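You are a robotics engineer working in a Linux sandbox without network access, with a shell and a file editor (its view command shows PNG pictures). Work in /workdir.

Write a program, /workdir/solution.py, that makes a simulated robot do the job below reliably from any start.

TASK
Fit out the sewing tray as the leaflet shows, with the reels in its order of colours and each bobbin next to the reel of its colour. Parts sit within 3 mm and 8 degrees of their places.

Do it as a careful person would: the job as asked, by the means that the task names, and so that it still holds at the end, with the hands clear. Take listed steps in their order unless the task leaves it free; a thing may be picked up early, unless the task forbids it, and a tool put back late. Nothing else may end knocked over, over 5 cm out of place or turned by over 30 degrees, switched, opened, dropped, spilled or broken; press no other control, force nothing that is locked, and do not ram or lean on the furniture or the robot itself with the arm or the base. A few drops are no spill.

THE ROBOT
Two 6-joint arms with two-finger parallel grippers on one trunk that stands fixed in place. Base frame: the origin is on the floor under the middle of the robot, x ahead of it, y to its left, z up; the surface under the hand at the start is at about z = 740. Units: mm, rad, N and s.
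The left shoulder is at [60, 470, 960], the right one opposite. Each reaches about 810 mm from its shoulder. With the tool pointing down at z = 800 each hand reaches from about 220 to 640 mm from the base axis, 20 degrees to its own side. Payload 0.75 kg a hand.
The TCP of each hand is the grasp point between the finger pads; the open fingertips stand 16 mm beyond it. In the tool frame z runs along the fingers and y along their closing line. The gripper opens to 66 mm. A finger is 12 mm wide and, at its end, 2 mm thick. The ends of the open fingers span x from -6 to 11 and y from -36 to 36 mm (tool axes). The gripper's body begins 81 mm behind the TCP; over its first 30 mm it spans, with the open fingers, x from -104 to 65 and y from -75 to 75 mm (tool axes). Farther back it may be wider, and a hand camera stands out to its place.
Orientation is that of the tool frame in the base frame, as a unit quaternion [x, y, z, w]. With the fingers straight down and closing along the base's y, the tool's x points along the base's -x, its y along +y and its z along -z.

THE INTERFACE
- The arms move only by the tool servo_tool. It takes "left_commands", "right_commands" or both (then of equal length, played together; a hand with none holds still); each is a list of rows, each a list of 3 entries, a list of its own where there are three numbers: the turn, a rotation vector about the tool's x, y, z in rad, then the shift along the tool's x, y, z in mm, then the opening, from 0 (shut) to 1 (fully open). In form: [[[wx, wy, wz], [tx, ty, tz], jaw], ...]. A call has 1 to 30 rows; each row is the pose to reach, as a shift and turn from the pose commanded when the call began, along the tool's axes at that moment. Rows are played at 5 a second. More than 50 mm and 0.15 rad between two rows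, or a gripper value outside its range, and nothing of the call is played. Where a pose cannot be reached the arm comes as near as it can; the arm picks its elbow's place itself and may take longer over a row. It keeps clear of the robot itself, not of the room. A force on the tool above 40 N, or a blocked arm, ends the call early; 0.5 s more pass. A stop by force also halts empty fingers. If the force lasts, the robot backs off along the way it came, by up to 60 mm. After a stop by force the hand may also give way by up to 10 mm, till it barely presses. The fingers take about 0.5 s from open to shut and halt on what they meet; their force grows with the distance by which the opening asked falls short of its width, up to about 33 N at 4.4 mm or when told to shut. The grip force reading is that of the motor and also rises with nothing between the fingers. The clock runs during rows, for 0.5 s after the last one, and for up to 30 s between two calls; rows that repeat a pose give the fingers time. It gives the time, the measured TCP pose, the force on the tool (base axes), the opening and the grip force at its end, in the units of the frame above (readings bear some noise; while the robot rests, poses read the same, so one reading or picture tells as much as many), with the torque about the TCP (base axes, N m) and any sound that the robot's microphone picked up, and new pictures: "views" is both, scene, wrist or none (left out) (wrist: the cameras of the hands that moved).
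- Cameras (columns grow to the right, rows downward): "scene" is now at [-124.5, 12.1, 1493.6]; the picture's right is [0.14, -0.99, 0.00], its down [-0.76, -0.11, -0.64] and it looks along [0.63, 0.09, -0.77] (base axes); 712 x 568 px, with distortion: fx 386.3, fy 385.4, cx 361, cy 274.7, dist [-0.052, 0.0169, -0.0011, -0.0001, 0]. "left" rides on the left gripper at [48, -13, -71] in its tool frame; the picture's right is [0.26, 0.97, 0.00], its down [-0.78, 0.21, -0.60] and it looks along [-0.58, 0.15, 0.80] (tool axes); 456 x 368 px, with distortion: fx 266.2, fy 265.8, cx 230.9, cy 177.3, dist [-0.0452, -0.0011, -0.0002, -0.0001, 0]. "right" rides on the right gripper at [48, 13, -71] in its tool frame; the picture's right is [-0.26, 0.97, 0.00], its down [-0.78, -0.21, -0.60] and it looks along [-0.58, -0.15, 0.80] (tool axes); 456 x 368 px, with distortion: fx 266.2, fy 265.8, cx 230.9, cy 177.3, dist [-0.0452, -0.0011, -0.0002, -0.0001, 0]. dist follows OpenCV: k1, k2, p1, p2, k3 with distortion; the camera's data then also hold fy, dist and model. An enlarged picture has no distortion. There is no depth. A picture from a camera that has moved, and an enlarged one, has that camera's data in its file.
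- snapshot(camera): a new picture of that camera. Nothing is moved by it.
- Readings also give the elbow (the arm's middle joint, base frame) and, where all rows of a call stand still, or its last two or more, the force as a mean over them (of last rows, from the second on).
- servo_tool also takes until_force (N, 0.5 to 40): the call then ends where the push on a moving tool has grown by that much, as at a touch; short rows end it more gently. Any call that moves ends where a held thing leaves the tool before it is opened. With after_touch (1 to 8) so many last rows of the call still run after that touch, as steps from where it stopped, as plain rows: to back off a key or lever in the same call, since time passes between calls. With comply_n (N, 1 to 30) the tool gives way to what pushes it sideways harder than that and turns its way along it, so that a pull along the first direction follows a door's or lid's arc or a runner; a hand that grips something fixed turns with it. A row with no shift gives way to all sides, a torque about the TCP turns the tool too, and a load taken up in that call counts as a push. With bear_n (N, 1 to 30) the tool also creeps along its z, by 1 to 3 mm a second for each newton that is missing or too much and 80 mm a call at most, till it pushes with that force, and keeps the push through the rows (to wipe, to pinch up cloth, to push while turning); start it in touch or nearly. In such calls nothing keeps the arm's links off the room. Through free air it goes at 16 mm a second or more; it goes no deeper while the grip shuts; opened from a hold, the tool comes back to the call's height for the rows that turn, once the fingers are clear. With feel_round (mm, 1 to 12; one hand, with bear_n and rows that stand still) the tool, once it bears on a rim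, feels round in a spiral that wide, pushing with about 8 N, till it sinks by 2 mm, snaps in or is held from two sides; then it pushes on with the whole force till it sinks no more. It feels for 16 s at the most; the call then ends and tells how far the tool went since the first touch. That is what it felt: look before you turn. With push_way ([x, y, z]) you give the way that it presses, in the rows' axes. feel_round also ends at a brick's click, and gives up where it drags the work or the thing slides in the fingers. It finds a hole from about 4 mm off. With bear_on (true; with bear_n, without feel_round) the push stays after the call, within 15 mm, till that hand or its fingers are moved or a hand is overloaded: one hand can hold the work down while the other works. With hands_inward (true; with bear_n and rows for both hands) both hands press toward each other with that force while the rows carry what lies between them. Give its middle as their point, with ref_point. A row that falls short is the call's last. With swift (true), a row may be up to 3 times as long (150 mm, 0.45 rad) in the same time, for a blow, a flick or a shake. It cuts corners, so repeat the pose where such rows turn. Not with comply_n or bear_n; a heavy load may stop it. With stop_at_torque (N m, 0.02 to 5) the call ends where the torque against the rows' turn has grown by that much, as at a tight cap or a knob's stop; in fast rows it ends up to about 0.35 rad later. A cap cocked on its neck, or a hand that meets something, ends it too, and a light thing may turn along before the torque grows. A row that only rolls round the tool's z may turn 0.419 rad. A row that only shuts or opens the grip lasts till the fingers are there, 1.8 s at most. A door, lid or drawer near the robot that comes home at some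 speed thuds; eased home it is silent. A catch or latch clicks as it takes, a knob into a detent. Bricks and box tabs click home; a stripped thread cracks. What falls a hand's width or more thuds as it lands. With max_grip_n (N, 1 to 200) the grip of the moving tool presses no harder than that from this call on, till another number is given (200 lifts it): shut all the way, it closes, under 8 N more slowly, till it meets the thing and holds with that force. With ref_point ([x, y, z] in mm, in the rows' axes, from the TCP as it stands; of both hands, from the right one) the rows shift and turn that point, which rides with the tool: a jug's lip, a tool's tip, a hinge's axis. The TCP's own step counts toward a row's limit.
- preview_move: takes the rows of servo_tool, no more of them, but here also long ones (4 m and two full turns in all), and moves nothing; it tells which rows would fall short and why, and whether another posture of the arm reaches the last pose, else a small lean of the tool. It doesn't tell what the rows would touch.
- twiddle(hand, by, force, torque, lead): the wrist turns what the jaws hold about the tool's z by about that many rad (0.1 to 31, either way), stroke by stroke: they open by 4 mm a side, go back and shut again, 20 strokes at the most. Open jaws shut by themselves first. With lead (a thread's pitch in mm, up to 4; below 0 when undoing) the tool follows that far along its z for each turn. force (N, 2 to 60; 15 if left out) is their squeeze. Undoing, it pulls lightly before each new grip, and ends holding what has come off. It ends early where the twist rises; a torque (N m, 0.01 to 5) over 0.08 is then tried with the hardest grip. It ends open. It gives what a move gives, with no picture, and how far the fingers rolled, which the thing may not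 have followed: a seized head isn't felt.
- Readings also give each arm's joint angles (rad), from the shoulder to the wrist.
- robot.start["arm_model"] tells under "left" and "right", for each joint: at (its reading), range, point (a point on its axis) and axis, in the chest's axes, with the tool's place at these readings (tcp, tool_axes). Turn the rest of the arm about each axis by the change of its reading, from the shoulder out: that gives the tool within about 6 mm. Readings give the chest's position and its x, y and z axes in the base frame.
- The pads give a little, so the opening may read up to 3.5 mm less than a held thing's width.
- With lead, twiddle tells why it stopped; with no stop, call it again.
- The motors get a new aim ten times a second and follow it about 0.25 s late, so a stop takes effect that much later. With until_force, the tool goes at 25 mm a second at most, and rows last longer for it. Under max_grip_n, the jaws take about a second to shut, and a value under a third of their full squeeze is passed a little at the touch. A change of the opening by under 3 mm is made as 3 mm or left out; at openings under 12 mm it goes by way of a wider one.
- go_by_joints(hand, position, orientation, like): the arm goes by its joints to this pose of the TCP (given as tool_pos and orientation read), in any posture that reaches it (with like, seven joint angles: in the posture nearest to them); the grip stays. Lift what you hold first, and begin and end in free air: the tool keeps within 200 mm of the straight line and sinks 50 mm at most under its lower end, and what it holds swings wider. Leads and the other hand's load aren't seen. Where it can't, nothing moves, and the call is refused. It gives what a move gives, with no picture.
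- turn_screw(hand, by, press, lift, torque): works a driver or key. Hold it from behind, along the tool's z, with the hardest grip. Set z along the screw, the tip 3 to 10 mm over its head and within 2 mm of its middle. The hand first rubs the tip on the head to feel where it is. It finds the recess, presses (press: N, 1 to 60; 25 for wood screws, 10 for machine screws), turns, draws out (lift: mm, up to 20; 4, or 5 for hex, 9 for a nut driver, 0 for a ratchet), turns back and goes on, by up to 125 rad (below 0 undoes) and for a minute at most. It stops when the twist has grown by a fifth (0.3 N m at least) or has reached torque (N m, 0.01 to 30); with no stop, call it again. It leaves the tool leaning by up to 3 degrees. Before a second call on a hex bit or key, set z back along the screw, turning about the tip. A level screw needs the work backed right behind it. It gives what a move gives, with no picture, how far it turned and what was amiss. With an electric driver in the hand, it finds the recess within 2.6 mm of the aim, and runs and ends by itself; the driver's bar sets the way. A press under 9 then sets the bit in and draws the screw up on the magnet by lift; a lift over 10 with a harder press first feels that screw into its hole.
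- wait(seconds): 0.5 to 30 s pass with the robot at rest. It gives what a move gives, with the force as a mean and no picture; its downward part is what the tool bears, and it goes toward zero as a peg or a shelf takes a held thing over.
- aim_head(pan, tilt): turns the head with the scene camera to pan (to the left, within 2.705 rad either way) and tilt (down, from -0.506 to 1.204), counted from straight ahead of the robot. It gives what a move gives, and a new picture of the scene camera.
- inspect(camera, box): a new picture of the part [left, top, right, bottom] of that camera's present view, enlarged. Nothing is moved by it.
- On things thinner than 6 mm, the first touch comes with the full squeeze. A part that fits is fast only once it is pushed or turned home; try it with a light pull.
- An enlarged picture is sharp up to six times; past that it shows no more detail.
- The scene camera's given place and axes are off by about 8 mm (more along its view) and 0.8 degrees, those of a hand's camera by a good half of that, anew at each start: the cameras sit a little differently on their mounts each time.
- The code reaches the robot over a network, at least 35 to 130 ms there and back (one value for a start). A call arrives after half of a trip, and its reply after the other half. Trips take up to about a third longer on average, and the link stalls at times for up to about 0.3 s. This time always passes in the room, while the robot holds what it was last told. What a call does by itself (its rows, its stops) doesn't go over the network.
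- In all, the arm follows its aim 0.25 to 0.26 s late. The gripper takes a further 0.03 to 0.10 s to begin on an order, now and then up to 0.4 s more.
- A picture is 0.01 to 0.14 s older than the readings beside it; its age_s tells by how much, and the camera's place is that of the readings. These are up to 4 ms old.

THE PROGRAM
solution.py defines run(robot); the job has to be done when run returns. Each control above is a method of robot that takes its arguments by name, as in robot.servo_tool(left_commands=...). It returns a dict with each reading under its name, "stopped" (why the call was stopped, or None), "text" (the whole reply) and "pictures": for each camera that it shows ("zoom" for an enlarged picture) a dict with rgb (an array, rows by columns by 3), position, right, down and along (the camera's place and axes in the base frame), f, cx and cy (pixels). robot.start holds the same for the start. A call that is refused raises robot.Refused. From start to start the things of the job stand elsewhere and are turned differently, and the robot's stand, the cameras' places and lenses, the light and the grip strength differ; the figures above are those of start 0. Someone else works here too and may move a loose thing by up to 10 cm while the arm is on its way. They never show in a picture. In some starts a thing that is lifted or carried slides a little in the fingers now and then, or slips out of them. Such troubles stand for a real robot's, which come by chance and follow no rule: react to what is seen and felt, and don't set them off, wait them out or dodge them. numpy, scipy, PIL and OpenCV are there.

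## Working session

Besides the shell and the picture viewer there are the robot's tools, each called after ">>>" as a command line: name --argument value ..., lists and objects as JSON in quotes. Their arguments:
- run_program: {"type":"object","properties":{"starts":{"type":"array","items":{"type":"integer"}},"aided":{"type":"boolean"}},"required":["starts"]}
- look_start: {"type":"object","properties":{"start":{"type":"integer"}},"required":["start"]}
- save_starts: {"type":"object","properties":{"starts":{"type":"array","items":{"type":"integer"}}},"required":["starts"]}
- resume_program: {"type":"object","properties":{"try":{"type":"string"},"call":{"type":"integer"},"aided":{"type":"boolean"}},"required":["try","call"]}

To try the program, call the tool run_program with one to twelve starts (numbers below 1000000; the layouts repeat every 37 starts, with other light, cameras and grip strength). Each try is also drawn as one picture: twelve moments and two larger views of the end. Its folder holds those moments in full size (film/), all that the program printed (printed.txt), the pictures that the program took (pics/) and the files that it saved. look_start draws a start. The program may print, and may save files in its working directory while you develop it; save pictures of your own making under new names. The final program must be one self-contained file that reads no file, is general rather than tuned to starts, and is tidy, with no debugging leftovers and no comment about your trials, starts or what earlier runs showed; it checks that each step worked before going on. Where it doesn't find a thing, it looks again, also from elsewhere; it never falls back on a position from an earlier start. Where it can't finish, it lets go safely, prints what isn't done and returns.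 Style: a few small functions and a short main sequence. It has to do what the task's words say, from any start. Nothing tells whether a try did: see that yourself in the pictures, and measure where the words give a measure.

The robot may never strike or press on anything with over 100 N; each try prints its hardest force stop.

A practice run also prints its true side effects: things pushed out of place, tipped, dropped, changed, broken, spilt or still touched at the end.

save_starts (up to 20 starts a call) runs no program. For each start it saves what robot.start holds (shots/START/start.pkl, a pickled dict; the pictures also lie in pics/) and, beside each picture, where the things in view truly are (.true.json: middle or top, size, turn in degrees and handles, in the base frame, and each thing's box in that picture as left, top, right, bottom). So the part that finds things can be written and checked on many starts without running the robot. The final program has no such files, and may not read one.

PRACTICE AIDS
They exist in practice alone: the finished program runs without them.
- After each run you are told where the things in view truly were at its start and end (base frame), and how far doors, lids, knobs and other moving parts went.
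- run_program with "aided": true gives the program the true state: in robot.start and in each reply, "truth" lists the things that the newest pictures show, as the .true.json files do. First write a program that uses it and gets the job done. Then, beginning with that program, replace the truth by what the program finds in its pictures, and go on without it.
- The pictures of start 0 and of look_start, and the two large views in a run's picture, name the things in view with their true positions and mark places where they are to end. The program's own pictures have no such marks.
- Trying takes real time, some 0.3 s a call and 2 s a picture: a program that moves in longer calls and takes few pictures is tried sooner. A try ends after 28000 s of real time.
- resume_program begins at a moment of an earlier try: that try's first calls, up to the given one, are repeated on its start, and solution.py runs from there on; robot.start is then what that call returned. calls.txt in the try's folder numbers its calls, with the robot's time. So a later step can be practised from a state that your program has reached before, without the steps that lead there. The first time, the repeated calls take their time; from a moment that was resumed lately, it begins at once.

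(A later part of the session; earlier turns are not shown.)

```bash
cd /workdir && cat src/70_planning.py src/55_table.py
```

```text
# ---------------------------------------------------------------- choosing hand, grip and way

HOVER, FAR = 82.0, 580.0
TILTS = np.radians([-40, -35, -30, -25, -20, -10, 0, 10, 20, 25, 30, 35, 40, 45, 50, 55, 60])
SIDE_TILTS = np.radians([-130, -110, -90, -70, -50, 70, 90, 110, 130, 145])
NEAR_SPOTS = [(330, y) for y in (-170, 0, 170)]
FAR_SPOTS = [(330, -330), (330, 330)] + [(x, y) for x in (460, 590) for y in (-390, -260, -130, 0, 130, 260, 390)]
TUCKED = np.array([0, 0, 1.7, 0, 1.2, 0])


def gripper_points(opening):
    """Points on the gripper's outside, and the room that each needs."""
    levels = [np.ravel([z, *xs, *ys]) for z, xs, ys in FINGER[::-1]]
    points = []
    for z in (16.7, 13, 9, 5, 0, -6, -13, -21, -30, -42, -55, -68):
        _, x0, x1, y0, y1 = (np.interp(z, [level[0] for level in levels], column) for column in np.transpose(levels))
        outline = [(x, y1) for x in np.linspace(x0, x1, 4)] + [(x0, y0), (x1, y0)]
        points += [(x, sign * (opening / 2 + y), z) for x, y in outline for sign in (-1, 1)]
    blocks = (((-32, 32), (-75, 75), (-81, -81)), ((-104, -40), (-22, 22), (-125, -90)), ((40, 65), (-28, 28), (-81, -81)),
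              ((57, 57), (-28, 28), (-66, -66)), ((-30, 30), (-30, 30), (-170, -170)))
    body = [point for block in blocks
            for point in itertools.product(*(np.linspace(a, b, int((b - a) / 20 + 1.9)) for a, b in block))]
    return np.array(points + body), np.r_[np.zeros(len(points)), np.full(len(body), 6.0)]


def gaps_at(tools, points, needs, bodies):
    """The least clearance of the points at each pose of the tool."""
    gaps = [clearance(points @ some[:, :3, :3].transpose(0, 2, 1) + some[:, None, :3, 3], bodies, needs=needs).min(1)
            for some in np.array_split(tools, len(tools) // 1000 + 1)]
    return np.concatenate(gaps)


def grips_of(part):
    """The tool's poses in the part's frame at which it may be held, and how little each is liked."""
    closings = {ROUND: [0], 1: [0, np.pi] if part.width < 30 else np.arange(4) * np.pi / 2}.get(part.sides, [0, np.pi])
    grips, costs = [], []
    for offset, closing, tilt in itertools.product(part.offsets, closings, np.r_[TILTS, SIDE_TILTS]):
        level = part.level + 5.7 * np.cos(tilt) + 5 * abs(np.sin(tilt)) if tilt in TILTS else part.high[2] / 2
        grips.append(pose((offset, 0, level), (0, 0, closing)) @ pose(turn=(0, np.pi - tilt, 0)) @ pose(-PAD))
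        costs.append((offset / 50) ** 2)
    for grip in part.tried:
        apart = (np.array(grips)[:, None] - part.twins(np.eye(4)) @ grip) * (3, 3, 3, 0.05)
        costs += 1.5 * np.exp(-(apart ** 2).sum((2, 3)).min(1))
    alone = Body(part.name, part.solids, upright(0, 0, 2 * TABLE))
    clear = gaps_at(alone.pose @ grips, *gripper_points(OPEN), [alone]) > 1
    return np.array(grips)[clear], np.array(costs)[clear]


def opening_for(part, gap):
    return min(max(part.width + 2 * gap, 14), OPEN)


def best_opening(table, part, tool):
    """The opening that leaves the fingers most room on both sides."""
    def room(opening):
        outside = gaps_at(tool[None], *gripper_points(opening), table.others(part))[0]
        return round(min(outside, (opening - part.width) / 2), 1)
    return max((opening_for(part, gap) for gap in (7, 6, 5, 4, 3, 2)), key=room)


def lift_for(part, at):
    """How far a part at this pose is lifted to be carried."""
    return max(TABLE + HOVER - apply(at, list(itertools.product(*zip(part.low, part.high))))[:, 2].min(), 40)


def ratings(hand, part, at, grips, gap, bodies, slack=0.0):
    """For each grip the cost of holding the part at this pose, and the tool's pose that it is for."""
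    tools = part.twins(at)[:, None] @ grips
    tilts = np.arctan2(-tools[..., 2, 0], -tools[..., 2, 2])
    fine = (np.abs(tools[..., 2, 1]) < 0.2) & (np.abs(tilts - tilts.clip(TILTS[0], TILTS[-1])) < 0.03 + 0.3 * slack)
    room, costs = np.zeros(fine.shape), np.full(fine.shape, np.inf)
    room[fine] = np.min([joint_room(hand.joints(raised(tools[fine], h))) for h in (0, lift_for(part, at))], 0) + 0.03 * slack
    fine = room > 0
    gaps = gaps_at(tools[fine], *gripper_points(opening_for(part, gap)), bodies) + slack
    costs[fine] = np.where(gaps > 0.5, 0.03 / (room[fine] + 0.015) + 3 / gaps.clip(0.1) + 0.75 * (tilts[fine] + 0.05) ** 2, np.inf)
    best = costs.argmin(0), np.arange(len(grips))
    return costs[best], tools[best]


def seat_cost(hands, part, bodies):
    return min(ratings(hand, part, part.goal(), grips_of(part)[0], 2, bodies)[0].min() for hand in hands)


def free_spots(table, part, anchors):
    """Poses on the bare table, near some anchors, at which a part may be set down for a new grip."""
    spots = np.array(list(itertools.product(range(275, 680, 30), range(-450, 451, 30), [TABLE + 10])), float)
    outline = part.low + (part.high - part.low) * np.array(list(itertools.product(np.linspace(0, 1, 9), (0, 1), (0, 1))))
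    rests = yaws(1) if part.sides == ROUND else yaws(12 // part.sides, 2 * np.pi / part.sides)
    bodies, found = table.others(part), []
    openness = 0.2 * clearance(spots + 50 * UP, bodies, 60)
    for rest in rests + part.on_side(12 * lies(part.pose)):
        covered = spots[:, None] + np.unique(apply(rest, outline).round() * (1, 1, 0), axis=0)
        room = np.minimum(clearance(covered + 10 * UP, bodies), table.margin(covered) - 20).min(1)
        merits = [room + openness - 0.05 * norm(spots[:, :2] - anchor, axis=1) for anchor in anchors]
        found += [upright(*spots[i, :2]) @ rest for i in np.unique(np.argmax(merits, 1)) if room[i] > 14]
    return found


def plan(hands, table, part):
    """The next leg on a part's way: a hand, the tool's pose in the part's frame, and a spot if not the seat.

    A part too close to the trunk for any square grip is taken with the hand leaning away from it.
    A part that lies on its side is first stood up on the table.
    """
    (grips, dislike), bodies = grips_of(part), table.others(part)

    def rated(at, gap):
        costs, tools = zip(*(ratings(hand, part, raised(at, 1.5 * lies(at)), grips, gap, bodies) for hand in hands))
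        return np.array(costs) + dislike / 2, np.array(tools)

    (start, tools), end = rated(part.pose, 4.5), rated(part.goal(), 2)[0]
    if np.isinf(start.min()):
        start, tools = rated(pose(part.centre(), (0, 0.15, 0)) @ pose(-part.centre()) @ part.pose, 3)
    spots, stops, togo, bother = [], [], np.array([end]), 4.5 if part.long else 1.5
    costs = start + togo + 30 * lies(part.pose)
    for enough, anchors in ((3.5 + bother, NEAR_SPOTS), (9 + bother, FAR_SPOTS)):
        if costs.min() > enough and np.isfinite(start.min() + end.min()):
            spots += free_spots(table, part, anchors)
            stops += [rated(spot, 4.5)[0] for spot in spots[len(stops):]]
            for _ in range(3):
                togo = np.array([end] + [stop + bother + (stop + togo.min(0)).min() for stop in stops])
            costs = np.r_[costs[:1], start + togo[1:]]
    if np.isinf(costs.min()):
        raise Trouble('no grip reaches it')
    s, h, g = np.unravel_index(costs.argmin(), costs.shape)
    return hands[h], inverse(part.pose) @ tools[h, g], spots[s - 1] if s else None


def next_part(hands, table):
    """Of the parts that are due in the earliest step the first, or one whose seat the others would shut in."""
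    def urgency(part):
        bodies = table.others(part) + [Body(other.name, other.solids, other.goal()) for other in due if other is not part]
        return part.failures < 2, max(seat_cost(hands, part, bodies), 3)

    due = next(filter(None, ([part for part in step if part.due()] for step in table.steps)), [])
    return max(due, key=urgency, default=None)


def wanted_pull(hands, table, part):
    """How far to draw the tray toward the robot: once if it is barely in reach, again only if a seat is not."""
    tray, known, costs = table.tray, table.tray.pose, []
    rim = apply(known, tray.outline()) * (1, 1, 0) + (TABLE + 10) * UP
    gaps = clearance(rim - np.outer(range(5, 31, 5), (1, 0, 0))[:, None], table.others(tray)).min(1)
    free = 5 * np.cumprod(gaps > 8).sum()
    for shift in (12, 0, -free):
        tray.pose = pose((shift, 0, 0)) @ known
        costs.append(seat_cost(hands, part, table.others(part)))
    tray.pose = known
    needed, helpful = np.isinf(costs[1]), costs[0] > costs[2] + 1.2 or known[0, 3] > FAR
    return free * (free >= 10 and table.pulls < (4 if needed else helpful))


def plan_pull(hands, table):
    """A hand to take the tray by its near wall, and the tool's pose in the tray's frame."""
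    near = upright(0, -62 * np.sign(table.tray.pose[0, 1]), 0)
    wall = Part('wall', [box((-90, 90), (-4.5, 4.5), (0, RIM), 'tray')], table.tray, near, width=9, level=RIM - 13,
                entry=0, sides=2, offsets=range(-80, 81, 20))
    grips, dislike = grips_of(wall)
    costs, tools = zip(*(ratings(hand, wall, wall.goal(), grips, 5, table.others(wall)) for hand in hands))
    if np.isinf(np.min(costs)):
        raise Trouble('no grip reaches the tray')
    h, g = np.unravel_index((costs + dislike).argmin(), np.shape(costs))
    return hands[h], inverse(table.tray.pose) @ tools[h][g]


def gaps_along(hand, table, postures):
    """The clearance of the hand, with what it holds, in each of these postures."""
    points, needs = gripper_points(max(hand.opening, hand.width))
    if hand.held:
        load = apply(inverse(hand.grip()), hand.held.outline())
        points, needs = np.r_[points, load], np.r_[needs, np.zeros(len(load))]
    bodies = [body for body in table.bodies if not body.rides_on(hand.view)] + [TRUNK]
    return gaps_at(np.array([hand.tool(q) for q in postures]), points, needs, bodies)


def way_to(hand, table, q):
    """Postures from the present one to another, drawn in toward the shoulder as far as the things need."""
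    share = np.linspace(0, 1, int(np.abs(q - hand.q).max() / 0.07) + 3)[:, None]
    line, found = hand.q + share * (q - hand.q), []
    for tuck in (0, 0.1, 0.2, 0.35, 0.5, 0.75, 1):
        way = line + tuck * np.sin(np.pi * share).clip(0) ** 0.7 * (TUCKED - line) * (0, 1, 1, 1, 1, 0)
        gaps = gaps_along(hand, table, way)
        found.append((gaps.min(), way[1:]))
        if gaps.min() > min(gaps[0], gaps[-1]) - 1:
            break
    return max(found, key=lambda f: f[0])[1]


def descent_to(hand, table, tool):
    """The shortest straight descent to a pose that a slanting run-up can lead to without touching anything."""
    for height in range(0, 60, 6):
        descent = hand.plumb(tool, height, 0)
        gaps = gaps_along(hand, table, descent[0] - np.outer((0, 0.12, 0.25, 0.4, 0.6, 0.8, 1), RUN_UP))
        if gaps.min() > min(gaps[0], 3.5) - 0.2 and gaps[-3:].min() > 5:
            break
    return descent


def vantage(hand, table, tool, lift):
    """A posture over a pose of the tool from which the camera sees what the fingers hold there."""
    back = -1.3 * lift * tool[:3, 2] * (1, 1, 0) * (tool[2, 0] < 0)
    for share in (1, 0.6, 0.3):
        q = hand.joints(pose(share * back) @ raised(tool, lift))
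        if joint_room(q) > 0 and gaps_along(hand, table, [q])[0] > 12:
            return q
    return hand.posture(raised(tool, lift), 20)
# ---------------------------------------------------------------- what stands on the table

def grid(xs, half):
    return list(itertools.product(xs, range(-half, half + 1, 130)))


HEAD_AIMS = ((0.0, 0.8), (0.3, 0.85), (-0.3, 0.85))
EVERYWHERE = grid(range(250, 900, 130), 650)
TRUNK = Body('trunk', [box((-200, 187), (-600, 600), (0, 850), 'finger')]
             + [Round(95, 850, 1250, 'finger', shoulder(side)[:2]) for side in SIDE], np.eye(4))


def colour_order(view, leaflet):
    """The threads in the order in which the leaflet's view from above shows reels and bobbins."""
    ring = 3.3 * np.array([(0, np.cos(a), np.sin(a)) for a in np.arange(8) * np.pi / 4])
    spots = np.array([[(0, -70 - 15.1 * i, s) for s in (58, 31)] for i in range(5)])
    points = (spots[:, :, None] + ring).reshape(5, -1, 3)
    inks, best = unit(tones(0.7 * np.array([COLOURS[t] for t in THREADS])) - tones(COLOURS['steel'] / 2)), (-9, None)
    for shift in itertools.product([0], range(-4, 5, 2), range(-4, 5, 2)):
        seen = np.median(sample(view.softened(0.7)[1], view.project(apply(leaflet.pose, points + shift))), axis=1)
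        fits = (seen - tones(COLOURS['steel'] / 2)) @ inks.T
        best = max([best] + [(fits[range(5), order].sum(), order) for order in itertools.permutations(range(5))])
    return [THREADS[i] for i in best[1]]


class Table:
    """The tray, its parts in the leaflet's order and what else stands about, each where it was last seen."""

    def __init__(self, view):
        self.tray, self.rack = Body('tray', tray_solids()), Body('rack', rack_solids(), np.eye(4))
        self.leaflet = Body('leaflet', leaflet_solids())
        self.tape = Body('tape', [box((-10, 10), (-500, 500), (0, 0.05), 'tape')])
        given, self.pulls = view.pose, 0
        self.aim_camera(view)
        finder = Finder(view)
        finder.accept([self.tray])
        self.find_leaflet(finder)
        outline = finder.keep_to_table()
        self.sides, front = ConvexHull(outline[outline[:, 0] < 800]).equations, outline[:, 0].min()
        finder.place([self.tape], yaws(1), grid([front + 20], 260), enough=0.3)
        beyond = Body('beyond', [box((-300, front - 8), (-900, 900), (0, 0.05), 'finger')], upright(0, 0))
        self.backdrop = [self.leaflet, self.tape, beyond]
        self.steps = make_steps(self.tray, colour_order(view, self.leaflet))
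        self.parts = sum(self.steps, [])
        for divider, y in zip(self.parts, (40, 0, -40)):
            divider.pose = pose((0, y, 5))
            divider.ride(self.rack)
        finder.place([self.rack] + self.parts[:3], yaws(36, 2 * np.pi), grid([300, 430], 260))
        self.bodies = [self.tray, self.rack] + self.backdrop + self.parts
        for part in sorted(self.parts[3:], key=lambda p: -p.reach):
            self.seek(finder, part)
        loose = [self.tray, self.rack] + [part for part in self.parts[3:] if not part.lost]
        fit(view, loose, self.bodies, [stiffness(4, 0.006)] + [on_table(body, 5, 0.03) for body in loose], (3, 2.5))
        self.head_error = inverse(given) @ view.pose

    def aim_camera(self, view):
        """Finds the tray, and by its known size on the table where the head camera truly is."""
        tray, given = self.tray, view.pose
        Finder(view).place([tray], yaws(18), grid([400, 530, 660], 260), turns=2, enough=0.4)
        found = []
        for at in (tray.pose, stepped(tray.pose, np.r_[np.zeros(5), np.pi])):
            view.pose, tray.pose = given, at
            result = fit(view, [tray], [tray], [stiffness((6, 6, 12), 0.012), on_table(tray, 20, 0.05)], (8, 6, 4, 3))
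            found.append((result.support[0], view.pose, tray.pose))
        _, view.pose, tray.pose = max(found, key=lambda f: f[0])

    def find_leaflet(self, finder):
        """Finds the leaflet by its edges, since its paper may look like the wall."""
        leaflet, scene, guesses, found = self.leaflet, [self.leaflet] + finder.known, [], []
        for spot, yaw in itertools.product(grid([690, 770], 260), (-0.12, -0.04, 0.04, 0.12)):
            leaflet.pose = upright(*spot, TABLE, yaw) @ pose(turn=(0, 0.51, 0))
            guesses.append((search(finder.levels[4], [leaflet], scene, 21, mover=leaflet), leaflet.pose))
        for _, at in sorted(guesses, key=lambda f: -f[0])[:6]:
            foot = finder.view.on_level(finder.view.project(at[:3, 3]), TABLE)
            finder.settle([leaflet], pose(foot - at[:3, 3]) @ at)
            found.append((fit(finder.view, [leaflet], scene, [FAST, on_table(leaflet, 5, 0.03)], (3,)).support[0], leaflet.pose))
        support, leaflet.pose = max(found, key=lambda f: f[0])
        if support < 0.25:
            raise Trouble('the leaflet is not to be seen')
        finder.accept([leaflet])

    def margin(self, points):
        """How far inside the table's edges the points are."""
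        return -(points[..., :2] @ self.sides[:, :2].T + self.sides[:, 2]).max(-1)

    def group(self, body):
        return [body] + [other for other in self.bodies if other.rides_on(body)]

    def others(self, part):
        """What the hand and this part must keep clear of."""
        return [body for body in self.bodies if body not in self.group(part) and body.high[2] > 1] + [TRUNK]

    def pinned(self, body):
        """Whether a body cannot move against the tray."""
        return body is self.tray or body.rides_on(self.tray) and body.play < 1

    def freedom(self, body):
        """The stiffness with which a picture may correct a body's pose."""
        if body is self.tray:
            return FAST
        if body.rides_on(self.tray):
            return on_table(body, 0.1 + 0.35 * body.play, 0.008 * body.play)
        return on_table(body, 2, 1.5 / body.reach)

    def update(self, view):
        """Checks each thing against a new picture from the head, and searches for those that are not there."""
        view.pose = view.pose @ self.head_error
        finder = Finder(view)
        finder.accept([self.tape, self.leaflet])
        finder.keep_to_table()
        for base in (self.tray, self.rack):
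            group, known = self.group(base), base.pose
            found = [finder.settle(group, known)]
            if found[0][0] < 0.35:
                rests = [upright(0, 0, 0, yaw_of(known) + turn) for turn in np.arange(-0.9, 0.91, 0.15)]
                found.append(finder.find(group, rests, known[:2, 3] + 90 * np.array(grid((-130, 0, 130), 130)) / 130))
            base.pose = max(found, key=lambda f: f[0])[1]
            finder.accept([base])
        about = sorted((part for part in self.parts if not isinstance(part.carrier, View)), key=lambda part: -part.reach)
        doubtful = [part for part in about if part.lost or not self.confirms(finder, part)]
        finder.accept([part for part in about if part not in doubtful])
        for part in doubtful:
            known = part.carrier, part.local
            there = not part.lost and presence(finder.levels[2], part, self.bodies) > 0
            if not self.seek(finder, part, part.on_side(24)) and there:
                (part.carrier, part.local), part.lost = known, False
                finder.accept([part])

    def seek(self, finder, part, fallen=()):
        """Searches the table and the tray's floor for a part, upright or in other ways; tells whether it was found."""
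        part.lose()
        found = [finder.find([part], part.headings(), EVERYWHERE, part.turns), finder.find([part], fallen, EVERYWHERE, 2, 0.8)]
        for i, (merit, at) in enumerate(found):
            if merit and (np.abs(apply(inverse(self.tray.pose) @ at, part.middle)) < self.tray.high)[:2].all():
                found[i] = finder.settle([part], raised(at, FLOOR))
        merit, at = max(found, key=lambda f: f[0])
        part.lose()
        if merit > 0.3:
            part.pose, part.lost = at, False
            finder.accept([part])
        return not part.lost

    def confirms(self, finder, part):
        """Whether a picture from the head shows a part where it is thought to be."""
        if not finder.view.shows(finder.view.project(part.centre())):
            return True
        if part.rides_on(self.tray):
            return presence(finder.levels[2], part, self.bodies) > -0.3
        return finder.merit(part, self.bodies, self.freedom(part)) > 0.3


def survey(robot, table=None):
    """Finds the things on the table, or finds them again; turns the head other ways while some are missing."""
    for aim in HEAD_AIMS:
        try:
            if table:
                table.update(panorama(robot, *aim))
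            table = table or Table(panorama(robot, *aim))
            if not any(part.lost for part in table.parts):
                break
        except MISHAPS as trouble:
            print(trouble)
    return table
```

```bash
cd /workdir && cat src/25_parts.py exp/trace.py; cat build.sh tr.sh
```

```text
# ---------------------------------------------------------------- the things of the job

COLOURS = {name: np.array(rgb, float) for name, rgb in dict(
    table=(110, 130, 140), tray=(150, 114, 72), felt=(62, 79, 69), wood=(180, 160, 116), ply=(197, 188, 145),
    walnut=(80, 60, 46), steel=(135, 140, 128), brass=(122, 108, 52), hole=(40, 32, 22), paper=(245, 253, 245),
    red=(152, 52, 51), blue=(52, 80, 142), yellow=(190, 165, 49), green=(62, 120, 62), purple=(96, 67, 120),
    pink=(200, 128, 155), white=(200, 207, 195), teal=(68, 114, 145), plush=(160, 95, 97),
    tape=(180, 183, 140), finger=(35, 35, 35)).items()}
THREADS = ('red', 'blue', 'yellow', 'green', 'purple')
COLOURS.update({'dark ' + thread: 0.35 * COLOURS[thread] for thread in THREADS})
FLOOR, RIM, PITCH, ROW, SLOTS = 7.4, 31.0, 34.0, 30.0, (27.5, 87.5)
BLOCK_HOLE, BLOCK_PEG = (11.0, 11.0), (-12.0, -12.0)
ROUND = 24


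def between_slots(half, slots):
    """The stretches from -half to half that are left by slots of 6 mm."""
    return np.reshape([-half, *(s + d for s in slots for d in (-3, 3)), half], (-1, 2))


def tray_solids():
    """x runs toward the square cells, y toward the row of pegs."""
    solids = [box((-154, 154), (-66.5, 66.5), (0, FLOOR - 0.02), 'tray'),
              box((-145, 145), (-57.5, 57.5), (FLOOR - 0.02, FLOOR), 'felt')]
    for k in (-1, 1):
        walls = ((-154, 154), (57.5 * k, 66.5 * k)), ((145 * k, 154 * k), (-57.5, 57.5))
        slots = [((x - 3, x + 3), (57.48 * k, 61.5 * k)) for x in SLOTS] + [((144.98 * k, 149 * k), (-3, 3))]
        solids += [box(xs, ys, (FLOOR, RIM - 0.04), 'tray') for xs, ys in walls]
        solids += [box(xs, ys, (FLOOR, RIM - 0.02), 'walnut') for xs, ys in slots]
    return (solids + [Round(2.65, FLOOR, 42, 'wood', (PITCH * i - 128, ROW)) for i in range(5)]
            + [Round(3, FLOOR, 18.4, 'wood', (x, -ROW)) for x in (-111, -9)])


def divider_solids(half, notches, whole, notched):
    return ([box((-half, half), (-2.5, 2.5), whole, 'ply')]
            + [box(xs, (-2.5, 2.5), notched, 'ply') for xs in between_slots(half, notches)])


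def rack_solids():
    return ([box((-45, 45), (-52, 52), (0, 5), 'walnut')]
            + [box((-45, 45), ys, (5, 12.1), 'walnut') for ys in between_slots(52, (-40, 0, 40))])


def leaflet_solids():
    """The board stands in the y-z plane, with its print toward -x; of that, the tray as seen from above."""
    return [box((0, 3), (-210, 210), (0, 300), 'paper'), box((-0.02, 0), (-197, -58), (14, 74), 'tray'),
            box((-0.04, 0), (-193, -62), (18, 70), 'felt')]


class Part(Body):
    """A thing with a seat on a base, which can be taken after some other parts are seated.

    width is what the fingers span, level how high their tips are, and offsets where along x they may hold.
    entry is the height over its seat at which it first meets something, play its freedom there.
    sides is the number of turns about z that leave it alike, turns how many are tried to find it.
    """

    def __init__(self, name, solids, base, seat, width, level, entry, play=0.5, sides=ROUND, offsets=(0,),
                 after=(), turns=1, squeeze=200):
        super().__init__(name, solids)
        self.base, self.seat, self.width, self.level = base, seat, width, level
        self.entry, self.play, self.sides, self.offsets = entry, play, sides, offsets
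        self.after, self.turns, self.squeeze = after, turns, squeeze
        self.long, self.flat, self.failures, self.tried = self.reach > 60, width < 10, 0, []

    def twins(self, at):
        """The poses that look the same as this one."""
        return at @ np.array([pose(turn=(0, 0, 2 * np.pi * i / self.sides)) for i in range(self.sides)])

    def headings(self):
        """Turns about the vertical that are close enough together to find the part by."""
        return yaws(*{ROUND: (1,), 2: (12,)}.get(self.sides, (36, 2 * np.pi) if self.long else (4, np.pi / 2)))

    def on_side(self, count):
        """The ways in which the part may lie after a fall, each at so many headings."""
        over = pose((-self.high[2] / 2, 0, self.width / 2), (0, np.pi / 2, 0))
        faces = [] if self.long else yaws(1 if self.sides == ROUND else 4, 2 * np.pi)
        return [heading @ over @ face for heading in yaws(count, 2 * np.pi) for face in faces]

    def berth(self):
        return 3 if not self.carrier and self.high[2] * self.pose[2, 2] > 3 * self.width else 1

    def lose(self):
        """Takes the part out of the scene till it is found again."""
        self.carrier, self.local, self.lost = None, upright(0, 0, 0), True

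    def goal(self):
        return self.base.pose @ self.seat

    def due(self):
        """Whether the part is still to be seated, and can be."""
        return self.failures < 6 and not (self.lost or self.seated()) and all(part.seated() for part in self.after)

    def seated(self):
        misses = norm(apply(self.pose, np.eye(4, 3) * 12) - [apply(at, np.eye(4, 3) * 12) for at in self.twins(self.goal())], axis=2)
        return self.carrier is self.base and misses[:, 3].min() < 2.1 and misses.max(1).min() < 3.8


def make_dividers(tray):
    long = Part('long divider', divider_solids(148.5, SLOTS, (0, 11.5), (11.5, 24)), tray, upright(0, 0, FLOOR),
                width=5, level=11, entry=24, sides=1, offsets=(0, -25, -50, 50, -75, 70, -105, 105))
    return [long] + [Part('short divider', divider_solids(61, [0], (12.5, 24), (0, 12.5)), tray,
                          upright(x, 0, FLOOR, np.pi / 2), width=5, level=12, entry=24, sides=2,
                          offsets=(-19, 19, -32, 32), after=[long]) for x in SLOTS]


def make_reel(thread, tray, place):
    solids = [Round(13.4, 0, 3.2, 'wood'), Round(12.76, 3.2, 38.8, thread), Round(13.4, 38.8, 42, 'wood'),
              disc(10.9, 42, thread), disc(4.8, 42, 'wood', layer=2), disc(3, 42, 'hole', layer=3)]
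    return Part(thread + ' reel', solids, tray, upright(PITCH * place - 128, ROW, FLOOR), width=26.8, level=28, entry=35)


def make_rail(tray):
    solids = [box((-81, 81), (-13, 13), (0, 33), 'wood')] + [Round(2.3, 33, 43, 'steel', (PITCH * i, 0)) for i in range(-2, 3)]
    return Part('rail', solids, tray, upright(-60, -ROW, FLOOR), width=26, level=20, entry=11.4, sides=2,
                offsets=(0, -17, 17, -34, 34, -51, 51, -68, 68))


def make_bobbin(thread, rail, place):
    return Part(thread + ' bobbin', [Round(10.1, 0, 12, thread), disc(3, 12, 'dark ' + thread)], rail.base,
                upright(PITCH * place - 128, -ROW, FLOOR + 33), width=20.2, level=3, entry=10, after=[rail])


def make_tubs(tray, dividers):
    """The three round things that stand loose in cells."""
    ribbon = [Round(23, 0, 2, 'white'), Round(21.4, 2, 40.5, 'pink'), Round(23, 40.5, 42.5, 'white'),
              disc(15.9, 42.5, 'pink'), disc(5, 42.5, 'white', layer=2)]
    canister = [Round(22.7, 0, 3.8, 'steel'), Round(22.7, 3.8, 35.8, 'teal'), Round(22.7, 35.8, 48.5, 'steel'),
                disc(19, 48.5, 'teal')]
    pins = [disc(1.55, 50.7, 'paper', (10 * np.cos(a), 10 * np.sin(a))) for a in np.arange(6) * np.pi / 3]
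    pincushion = [Round(23, 0, 35, 'walnut'), Soft(20.5, 35, 42, 'plush', top_radius=21),
                  Soft(21, 42, 48, 'plush', top_radius=15.5), Soft(15.5, 48, 50.5, 'plush', top_radius=11)] + pins
    loose = dict(entry=24, play=4, after=dividers)
    return [Part('pincushion', pincushion, tray, upright(57.5, ROW, FLOOR), width=46, level=27, turns=5, **loose),
            Part('canister', canister, tray, upright(117.5, ROW, FLOOR), width=45.4, level=33, **loose),
            Part('ribbon', ribbon, tray, upright(57.5, -ROW, FLOOR), width=45, level=29, squeeze=12, **loose)]


def make_stand(tray, dividers):
    """The block and the two things that it holds."""
    solids = [box((-26.3, 26.3), (-26.3, 26.3), (0, 35.6), 'walnut'), disc(8.6, 35.6, 'hole', BLOCK_HOLE),
              Round(5.4, 35.6, 47.7, 'wood', BLOCK_PEG)]
    block = Part('block', solids, tray, upright(117.5, -ROW, FLOOR), width=52.6, level=26.5, entry=24, play=1.2,
                 sides=1, after=dividers, turns=4)
    thimble = [Round(9.5, 0, 1.7, 'brass'), Round(8.6, 1.7, 19, 'brass', top_radius=7.1),
               Round(7.1, 19, 21, 'brass', top_radius=6)]
    case = [Round(7.9, 0, 46, 'wood'), Round(7.9, 46, 51, 'teal'), Round(7.9, 51, 58.6, 'wood')]
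    return [block, Part('thimble', thimble, block, upright(*BLOCK_PEG, 35.6), width=16.4, level=6, entry=12, after=[block]),
            Part('needle case', case, block, upright(*BLOCK_HOLE, 15.6), width=15.8, level=44, entry=20, after=[block])]


def make_steps(tray, order):
    """The parts of each of the leaflet's steps, for this order of the threads."""
    dividers, rail = make_dividers(tray), make_rail(tray)
    stand = make_stand(tray, dividers)
    return [dividers[:1], dividers[1:], [make_reel(thread, tray, i) for i, thread in enumerate(order)], [rail],
            [make_bobbin(thread, rail, i) for i, thread in enumerate(order)], make_tubs(tray, dividers), stand[:1], stand[1:]]
import pickle, time, os, traceback
np.set_printoptions(precision=2, suppress=True, linewidth=220)
class TR:
    n=0; calls=0; t0=time.time(); out=open('trace.txt','w'); table=None; hands=[]; stop=None; truth=None; merits=[]
def tr(*a):
    print('[%d %ds]'%(TR.calls,time.time()-TR.t0),*a,file=TR.out,flush=True)
def fmt(t): return ' '.join('%.1f'%x for x in t[:3])+' | '+' '.join('%.0f'%(1000*x) for x in t[3:])
def _state(hand,table):
    pic=dict(hand.picture); pic['rgb']=cv2.imencode('.png',pic['rgb'])[1]
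    return dict(side=hand.side,pic=pic,view=hand.view.pose,mount=hand.mount,q=hand.q,aim=hand.aim,width=hand.width,errors=hand.errors.copy(),spread=hand.spread.copy(),
                poses=[b.pose for b in table.bodies],names=[b.name for b in table.bodies],held=hand.held and table.bodies.index(hand.held),taken=getattr(hand,'taken',None),
                carriers=[table.bodies.index(b.carrier) if isinstance(b.carrier,Body) else None for b in table.bodies],truth=TR.truth)
def _wrap(owner,name):
    def deco(g):
        f=getattr(owner,name) if not isinstance(owner,dict) else owner[name]
        h=lambda *a,**k:g(f,*a,**k)
        owner.__setitem__(name,h) if isinstance(owner,dict) else setattr(owner,name,h)
    return deco
@_wrap(Hand,'look')
def _(f,self,table,*a,**k):
    self.expose(table); TR.n+=1; before=self.tool(); s0=_state(self,table); r=f(self,table,*a,**k); s1=_state(self,table); del s1['pic']
    pickle.dump((s0,s1),open('look%03d.pkl'%TR.n,'wb'))
    tr('  look',TR.n,self.side[0],'corr',fmt(twist(inverse(before)@self.tool())),' '.join('%s:%.2f'%(b.name[:3]+b.name.split()[-1][0],s) for b,s in r.items())); return r
@_wrap(Hand,'look_at_held')
def _(f,self,table,*a,**k):
    r=f(self,table,*a,**k); pad=self.tool()@pose(PAD)
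    tr('  held %.2f'%r,fmt(twist(inverse(pad)@self.held.pose@inverse(self.view.pose@self.taken)@pad))); return r
@_wrap(globals(),'reach')
def _(f,hand,table,target,*a,**k):
    c=TR.calls; f(hand,table,target,*a,**k); tr('  reach',TR.calls-c,'miss %.1f'%hand.miss(target),fmt(np.r_[apply(hand.tool(),PAD)-apply(target,PAD),twist(inverse(target)@hand.tool())[3:]]),'run-in',TR.runin,'w',hand.width)
@_wrap(globals(),'descent_to')
def _(f,hand,table,tool):
    d=f(hand,table,tool); TR.runin=round(hand.tool(d[0])[2,3]-tool[2,3]); return d
@_wrap(Landing,'look')
def _(f,self,*a,**k):
    r=f(self,*a,**k); h=self.hand; tr('    LAND',self.part.name,'h %.1f'%self.height(),'err',fmt(twist(inverse(self.pose())@self.part.pose)),'F',np.round(h.reply[h.side+'_wrist_force']).astype(int),_true(self)); return r
@_wrap(globals(),'release')
def _(f,l):
    try: f(l)
    finally: tr('    RELEASED',l.part.name,fmt(twist(inverse(l.pose())@l.part.pose)),l.part.seated())
@_wrap(Finder,'merit')
def _(f,self,body,*a):
    m=f(self,body,*a); TR.merits.append('%s:%.2f'%(body.name[:3]+body.name.split()[-1][0],m)); return m
@_wrap(globals(),'presence')
def _(f,view,body,scene):
    m=f(view,body,scene); TR.merits.append('%s:p%.2f'%(body.name[:3]+body.name.split()[-1][0],m))
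    if view.f<400: tr('  presence %.2f'%m,body.name)
    return m
@_wrap(Table,'update')
def _(f,self,view,*a,**k):
    TR.merits=[]; before=[b.pose for b in self.bodies]; pickle.dump(_bodies(self),open('before%03d.pkl'%TR.n,'wb')); f(self,view,*a,**k); tr('UPDATE',' '.join(TR.merits))
    for b,at in zip(self.bodies,before):
        if norm(b.pose-at)>1.5 and not b.carrier: tr('   moved',b.name,fmt(twist(at)),'->',fmt(twist(b.pose)),'LOST' if b.lost else '')
def _bodies(table):
    return dict(poses=[b.pose for b in table.bodies],names=[b.name for b in table.bodies],carriers=[table.bodies.index(b.carrier) if isinstance(b.carrier,Body) else None for b in table.bodies],lost=[b.lost for b in table.bodies],camera=table.head_error)
@_wrap(globals(),'plan')
def _(f,hands,table,part,*a,**k):
    if TR.stop and TR.stop(part): raise SystemExit
    t0=time.time(); L=f(hands,table,part,*a,**k); tr('PLAN',part.name,L[0].side,'tilt %.0f'%np.degrees(np.arctan2(-L[1][2,0],-L[1][2,2])),'cost %.1f'%(time.time()-t0),'grip',apply(L[1],PAD),'from',part.pose[:3,3],'' if L[2] is None else 'VIA %s'%L[2][:2,3]); return L
@_wrap(Trouble,'__init__')
def _(f,self,*a):
    f(self,*a); tr('TROUBLE',*a)
class Spy:
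    def __init__(s,robot): s.r=robot; s.start=robot.start; s.Refused=robot.Refused; s.log=[]
    def __getattr__(s,name):
        def call(**k):
            TR.calls+=1; r=getattr(s.r,name)(**k)
            s.log.append((name,k,{a:b for a,b in r.items() if a not in('pictures',)}))
            if 'truth' in r: TR.truth=r['truth']
            if r.get('stopped'): tr('STOPPED',name,r['stopped'],'|',r['text'][:300].replace('\n',' '))
            if 'sound' in r: tr('SOUND',r['sound'])
            return r
        return call
@_wrap(globals(),'panorama')
def _(f,*a,**k):
    v=f(*a,**k); TR.n+=1; cv2.imwrite('survey%03d.jpg'%TR.n,v.rgb[...,::-1].clip(0,255).astype(np.uint8),[cv2.IMWRITE_JPEG_QUALITY,96]); pickle.dump((v.f,v.middle,v.pose),open('survey%03d.pkl'%TR.n,'wb')); tr('survey',TR.n); return v
_run=run
def run(robot):
    spy=Spy(robot)
    try: _run(spy)
    except SystemExit: pass
    except Exception: tr(traceback.format_exc()); print(traceback.format_exc()[-300:])
    try: _check(spy)
    except Exception: tr(traceback.format_exc())
    pickle.dump(spy.log,open('calls.pkl','wb')); tr('END')
def _true(l):
    if not TR.truth: return ''
    T=[t for t in TR.truth if t['name']=='sewing tray']
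    if not T: return ''
    T=upright(*T[0]['centre'][:2],740,np.radians(T[0]['yaw'])); want=(inverse(l.table.tray.pose)@l.part.pose)[:3,3]
    o=[(apply(inverse(T),t['centre']),t['tilt']) for t in TR.truth if t['name'].split()[-1]==l.part.name.split()[-1]]
    if not o: return ''
    c,t=min(o,key=lambda x:norm(x[0][:2]-want[:2]))
    return 'TRUE %s tilt %d'%((c-(l.part.goal()@l.part.twins(np.eye(4))[0]@pose(l.part.middle))[:3,3]*0-apply(inverse(l.table.tray.pose)@l.part.goal(),l.part.middle)).round(1),t)
@_wrap(Landing,'true_up')
def _(f,self):
    g=self.hand.grip(); f(self); tr('    TRUEUP change',fmt(twist(g@inverse(self.hand.grip()))),'total',fmt(twist(self.first_grip@inverse(self.hand.grip()))),_true(self))
@_wrap(Landing,'attempt')
def _(f,self):
    tr('    ATTEMPT',self.part.name,self.shift); r=f(self); tr('    RESULT',self.part.name,r,_true(self)); return r
@_wrap(Hand,'look_at_tray')
def _(f,self,table):
    b=table.tray.pose; r=f(self,table)
    if not r or norm(b-table.tray.pose)>1e-6: tr('    TRAYLOOK',r,fmt(twist(inverse(b)@table.tray.pose)))
    return r

@_wrap(globals(),'survey')
def _(f,*a,**k):
    TR.table=f(*a,**k); return TR.table
@_wrap(globals(),'draw_tray')
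def _(f,hands,table,d):
    b=table.tray.pose; tr('PULL',d); f(hands,table,d); tr('PULLED',fmt(twist(table.tray.pose)-twist(b)))
def _check(robot):
    if 'truth' not in robot.start or not TR.table: return
    T=TR.table; r=robot.aim_head(pan=0,tilt=0.8); v=View(r['pictures']['scene']); v.pose=v.pose@T.head_error; seen=list(r['truth'])
    for pan in np.arange(0.5,1.7,0.07):
        new=robot.aim_head(pan=float(pan*np.sign(T.tray.pose[1,0])),tilt=0.8)['truth']; seen+=new
        if any('needle' in t['name'] for t in new) and any('thimble' in t['name'] for t in new) and any('ribbon' in t['name'] for t in seen): break
    pickle.dump(seen,open('endtruth.pkl','wb'))
    t=[t for t in seen if t['name']=='sewing tray'][0]; tray=upright(*t['centre'][:2],740,np.radians(t['yaw'])); out=[]; worst=0
    if abs(yaw_of(inverse(tray)@T.tray.pose))>2: tray=tray@upright(0,0,0,np.pi)
    for p in T.parts:
        seat=p.seat if p.base is T.tray else p.base.seat@p.seat; want=apply(seat,p.middle); key=p.name.split()
        c=[(apply(inverse(tray),t['centre'])-want,t) for t in seen if key[-1] in t['name']]
        if not c: out.append(p.name+':unseen'); continue
        d,t=min(c,key=lambda x:norm(x[0])); e=norm(d[:2]); worst=max(worst,e)
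        turn=(t['yaw']-np.degrees(yaw_of(tray@seat))+180/p.sides)%(360/p.sides)-180/p.sides if p.sides<ROUND else 0
        if e>1.3 or abs(d[2])>1.2 or t['tilt']>1 or abs(turn)>2: out.append('%s:%.1f,%.1f,%.1f t%d y%.0f'%(p.name,*d,t['tilt'],turn))
    tr('CHECK worst %.1f'%worst,'; '.join(out))
#!/bin/bash
# usage: build.sh [extra files appended after src/*.py]
cd /workdir
python3 - "$@" <<'PY'
import glob,sys
parts=[open(f).read().strip('\n') for f in sorted(glob.glob('src/[0-9]*.py'))+sys.argv[1:]]
open('solution.py','w').write('\n\n\n'.join(parts)+'\n')
PY
python3 -c "import ast;ast.parse(open('/workdir/solution.py').read())" && wc -l solution.py
#!/bin/bash
# tr.sh RUN from to : trace lines between call numbers (compact)
awk -v a=$2 -v b=$3 '{n=substr($1,2)+0; if (substr($1,1,1)=="[" && n>=a && n<=b) {$2=""; print}}' /workdir/runs/$1/trace.txt | sed 's/ F \[.*\]//; s/0\.\([0-9][0-9]\)/.\1/g' | cut -c1-${4:-130}
```

```bash
cd /workdir && cp -r src old/src_c9
cat src/50_finding.py
```

```text
# ---------------------------------------------------------------- finding things with the head camera

def panorama(robot, pan, tilt, f=1250):
    """One sharp picture of the table, joined from enlarged pieces of the head camera's view."""
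    whole = View(robot.aim_head(pan=pan, tilt=tilt)['pictures']['scene'])
    view, piece = copy.copy(whole), whole.size * whole.f / f - 4
    view.f, view.size, view.middle = f, whole.size * (3, 2), whole.size * (1.5, 1) - (0, 0.03 * f)

    def warped(image, source, flags=cv2.INTER_LINEAR):
        zoom = f / source.f
        return cv2.warpAffine(image, np.c_[np.eye(2) * zoom, view.middle - zoom * source.middle],
                              tuple(map(int, view.size)), flags=flags)

    coarse = warped(whole.rgb, whole)
    view.rgb = coarse.copy()
    for place in itertools.product((-1, 0, 1), (-0.5, 0.5)):
        centre = whole.middle + piece * place + (0, 0.03 * whole.f)
        frame = [int(edge) for edge in np.r_[centre - piece / 2 - 2, centre + piece / 2 + 3]]
        tile = View(robot.inspect(camera='scene', box=frame)['pictures']['zoom'])
        inside = warped(np.ones(tile.rgb.shape[:2], np.float32), tile) > 0.999
        sharp = warped(tile.rgb, tile)[inside]
        view.rgb[inside] = sharp * coarse[inside].mean(0, float) / sharp.mean(0, float)
    return view


def shrunk(view, factor):
    small = copy.copy(view)
    small.size, small.f, small.middle = view.size // factor, view.f / factor, (view.middle + 0.5) / factor - 0.5
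    width, height = small.size
    small.rgb = cv2.resize(view.rgb[:height * factor, :width * factor], (width, height), interpolation=cv2.INTER_AREA)
    small.kept = {}
    return small


def window_of(view, bodies):
    """The corners of the part of the picture that the bodies can cover."""
    pixels = view.project(np.concatenate([body.corners() for body in bodies]))
    return np.floor(pixels.min(0)).astype(int), np.ceil(pixels.max(0)).astype(int) + 1


def sketch(view, bodies, low, high):
    """The tones that the model has in a part of the picture, and which body is seen there."""
    grid = np.stack(np.meshgrid(*map(np.arange, low, high)), -1)
    _, colour, which = cast(view, grid.reshape(-1, 2), bodies)
    return view.expects(colour).reshape(*grid.shape[:2], 3), which.reshape(grid.shape[:2])


def cut(image, low, high):
    """A part of an image; what lies outside it is zero."""
    shift = np.array([[1, 0, -low[0]], [0, 1, -low[1]]], float)
    return cv2.warpAffine(image, shift, tuple(map(int, high - low)), flags=cv2.INTER_NEAREST)


def turned(T, angle, about):
    """A pose turned about the vertical through a point."""
    return pose(about, (0, 0, angle)) @ pose(-np.asarray(about)) @ T


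def on_table(body, shift, turn):
    """The stiffness of a body that can only slide and turn about the vertical."""
    axes = np.kron(np.eye(2), body.pose[:3, :3])
    return axes.T @ stiffness((shift, shift, 0), (0, 0, turn)) @ axes


class Finder:
    """Explains a picture of the whole table thing by thing. A group is a body and what rides on it."""

    def __init__(self, view):
        self.view, self.known = view, []
        grid = np.stack(np.meshgrid(np.linspace(270, 700, 30), np.linspace(-500, 500, 60), TABLE), -1)
        view.gain = np.median(sample(view.rgb, view.project(grid[:, :, 0])), (0, 1)) / COLOURS['table']
        self.levels = {factor: shrunk(view, factor) for factor in (2, 4, 8)}
        self.seen = {factor: tones(level.rgb / view.gain) for factor, level in self.levels.items()}
        self.unexplained = {factor: dot(seen, seen) for factor, seen in self.seen.items()}

    def keep_to_table(self):
        """Takes all that lies beyond the table's edges as explained; gives points on the table's outline."""
        bare = cv2.erode((norm(self.seen[8], axis=2) < 0.2).astype(np.uint8), np.ones((3, 3)))
        patches = cv2.findContours(bare, cv2.RETR_EXTERNAL, cv2.CHAIN_APPROX_SIMPLE)[0]
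        outline = np.concatenate([patch for patch in patches if cv2.contourArea(patch) > 1500])
        top = cv2.fillConvexPoly(np.zeros(bare.shape, np.float32), cv2.convexHull(outline), 1)
        for image in self.unexplained.values():
            image *= cv2.resize(top, image.shape[::-1])
        return self.levels[8].on_level(outline[:, 0], TABLE)[:, :2]

    def accept(self, group):
        self.known += group
        for (factor, level), body in itertools.product(self.levels.items(), group):
            low, high = (corner.clip(0, level.size) for corner in window_of(level, [body]))
            if (high > low).all():
                expected, _ = sketch(level, self.known, low, high)
                window = np.s_[low[1]:high[1], low[0]:high[0]]
                left = self.seen[factor][window] - expected
                self.unexplained[factor][window] = np.minimum(self.unexplained[factor][window], dot(left, left))

    def guesses(self, group, rests, spots):
        """The poses near some spots at which the group's colours would explain most, best first."""
        body, found = group[0], []
        factor = 8 if body.reach > 60 else 4 if body.reach > 20 else 2
        level = self.levels[factor]
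        for spot, rest in itertools.product(spots, rests):
            body.pose = upright(*spot) @ rest
            centre, (low, high) = body.centre(), window_of(level, group)
            around = level.project(centre + 70 * np.array([(1, 1, 0), (-1, 1, 0), (1, -1, 0), (-1, -1, 0)]))
            reach = np.abs(around - level.project(centre)).max(0).astype(int)
            there, free = (cut(image[factor], low - reach, high + reach) for image in (self.seen, self.unexplained))
            if (free > 0.1).sum() < 0.08 * np.prod(high - low):
                continue
            expected, which = sketch(level, group, low, high)
            mask, energy = (which >= 0).astype(np.float32), (expected ** 2).sum() + 1e-6
            misfit = (cv2.matchTemplate(dot(there, there), mask, cv2.TM_CCORR) + energy
                      - 2 * cv2.matchTemplate(there, expected, cv2.TM_CCORR))
            score = (np.minimum(cv2.matchTemplate(free, mask, cv2.TM_CCORR), energy) - misfit) / energy
            shift = np.unravel_index(score.argmax(), score.shape)[::-1] - reach
            found.append((score.max(), pose(level.on_level(level.project(centre) + shift, centre[2]) - centre) @ body.pose))
        chosen = []
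        for score, at in sorted(found, key=lambda f: -f[0]):
            if score > -0.1 and sum(norm(apply(at, body.middle) - apply(c, body.middle)) < 15 for c in chosen) < 2:
                chosen.append(at)
        return chosen

    def likeness(self, group, others):
        """How well the colours fit where the group stands, from 0 to 1."""
        factor = 4 if group[0].reach > 60 else 2
        low, high = window_of(self.levels[factor], group)
        expected, which = sketch(self.levels[factor], group + others, low, high)
        own = (which >= 0) & (which < len(group))
        off = (cut(self.seen[factor], low, high) - expected)[own]
        return max(0, 1 - (off ** 2).sum() / ((expected[own] ** 2).sum() + 1e-6)) * own.any()

    def settle(self, group, at):
        """Fits the group near a guess; gives its merit and pose."""
        body, scene = group[0], group + self.known
        body.pose = at
        search(self.levels[2], [body], scene, 7, mover=body)
        centre = body.centre()
        body.pose = pose(self.view.on_level(self.view.project(centre), apply(at, body.middle)[2]) - centre) @ body.pose
        radii = (10, 6, 4, 3) if body.reach > 35 else (5, 3)
        result = fit(self.view, [body], scene, [FAST, on_table(body, 12, 0.1)], radii)
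        return result.support[0] * np.sqrt(self.likeness(group, self.known)), body.pose

    def merit(self, body, scene, freedom):
        """How well a body is seen where it is thought to be."""
        known = body.local
        support = fit(self.view, [body], scene, [FAST, freedom], (3, 2.5)).support[0]
        merit, body.local = support * np.sqrt(self.likeness([body], [b for b in scene if b is not body])), known
        return merit

    def find(self, group, rests, spots, turns=1, enough=0.6):
        """Searches the table for a group, trying so many turns of each guess; gives the best merit and pose."""
        best = 0, None
        for guess in self.guesses(group, rests, spots)[:8]:
            centre = apply(guess, group[0].middle)
            tries = [self.settle(group, turned(guess, 2 * np.pi * i / turns, centre)) for i in range(turns)]
            best = max([best] + tries, key=lambda f: f[0])
            if best[0] > enough:
                break
        return best

    def place(self, group, rests, spots, turns=1, enough=0.6):
        """Finds a group and takes it as explained."""
        merit, at = self.find(group, rests, spots, turns, enough)
        if merit < 0.5 * enough:
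            raise Trouble(f'the {group[0].name} is not to be seen')
        group[0].pose = at
        self.accept(group)
```

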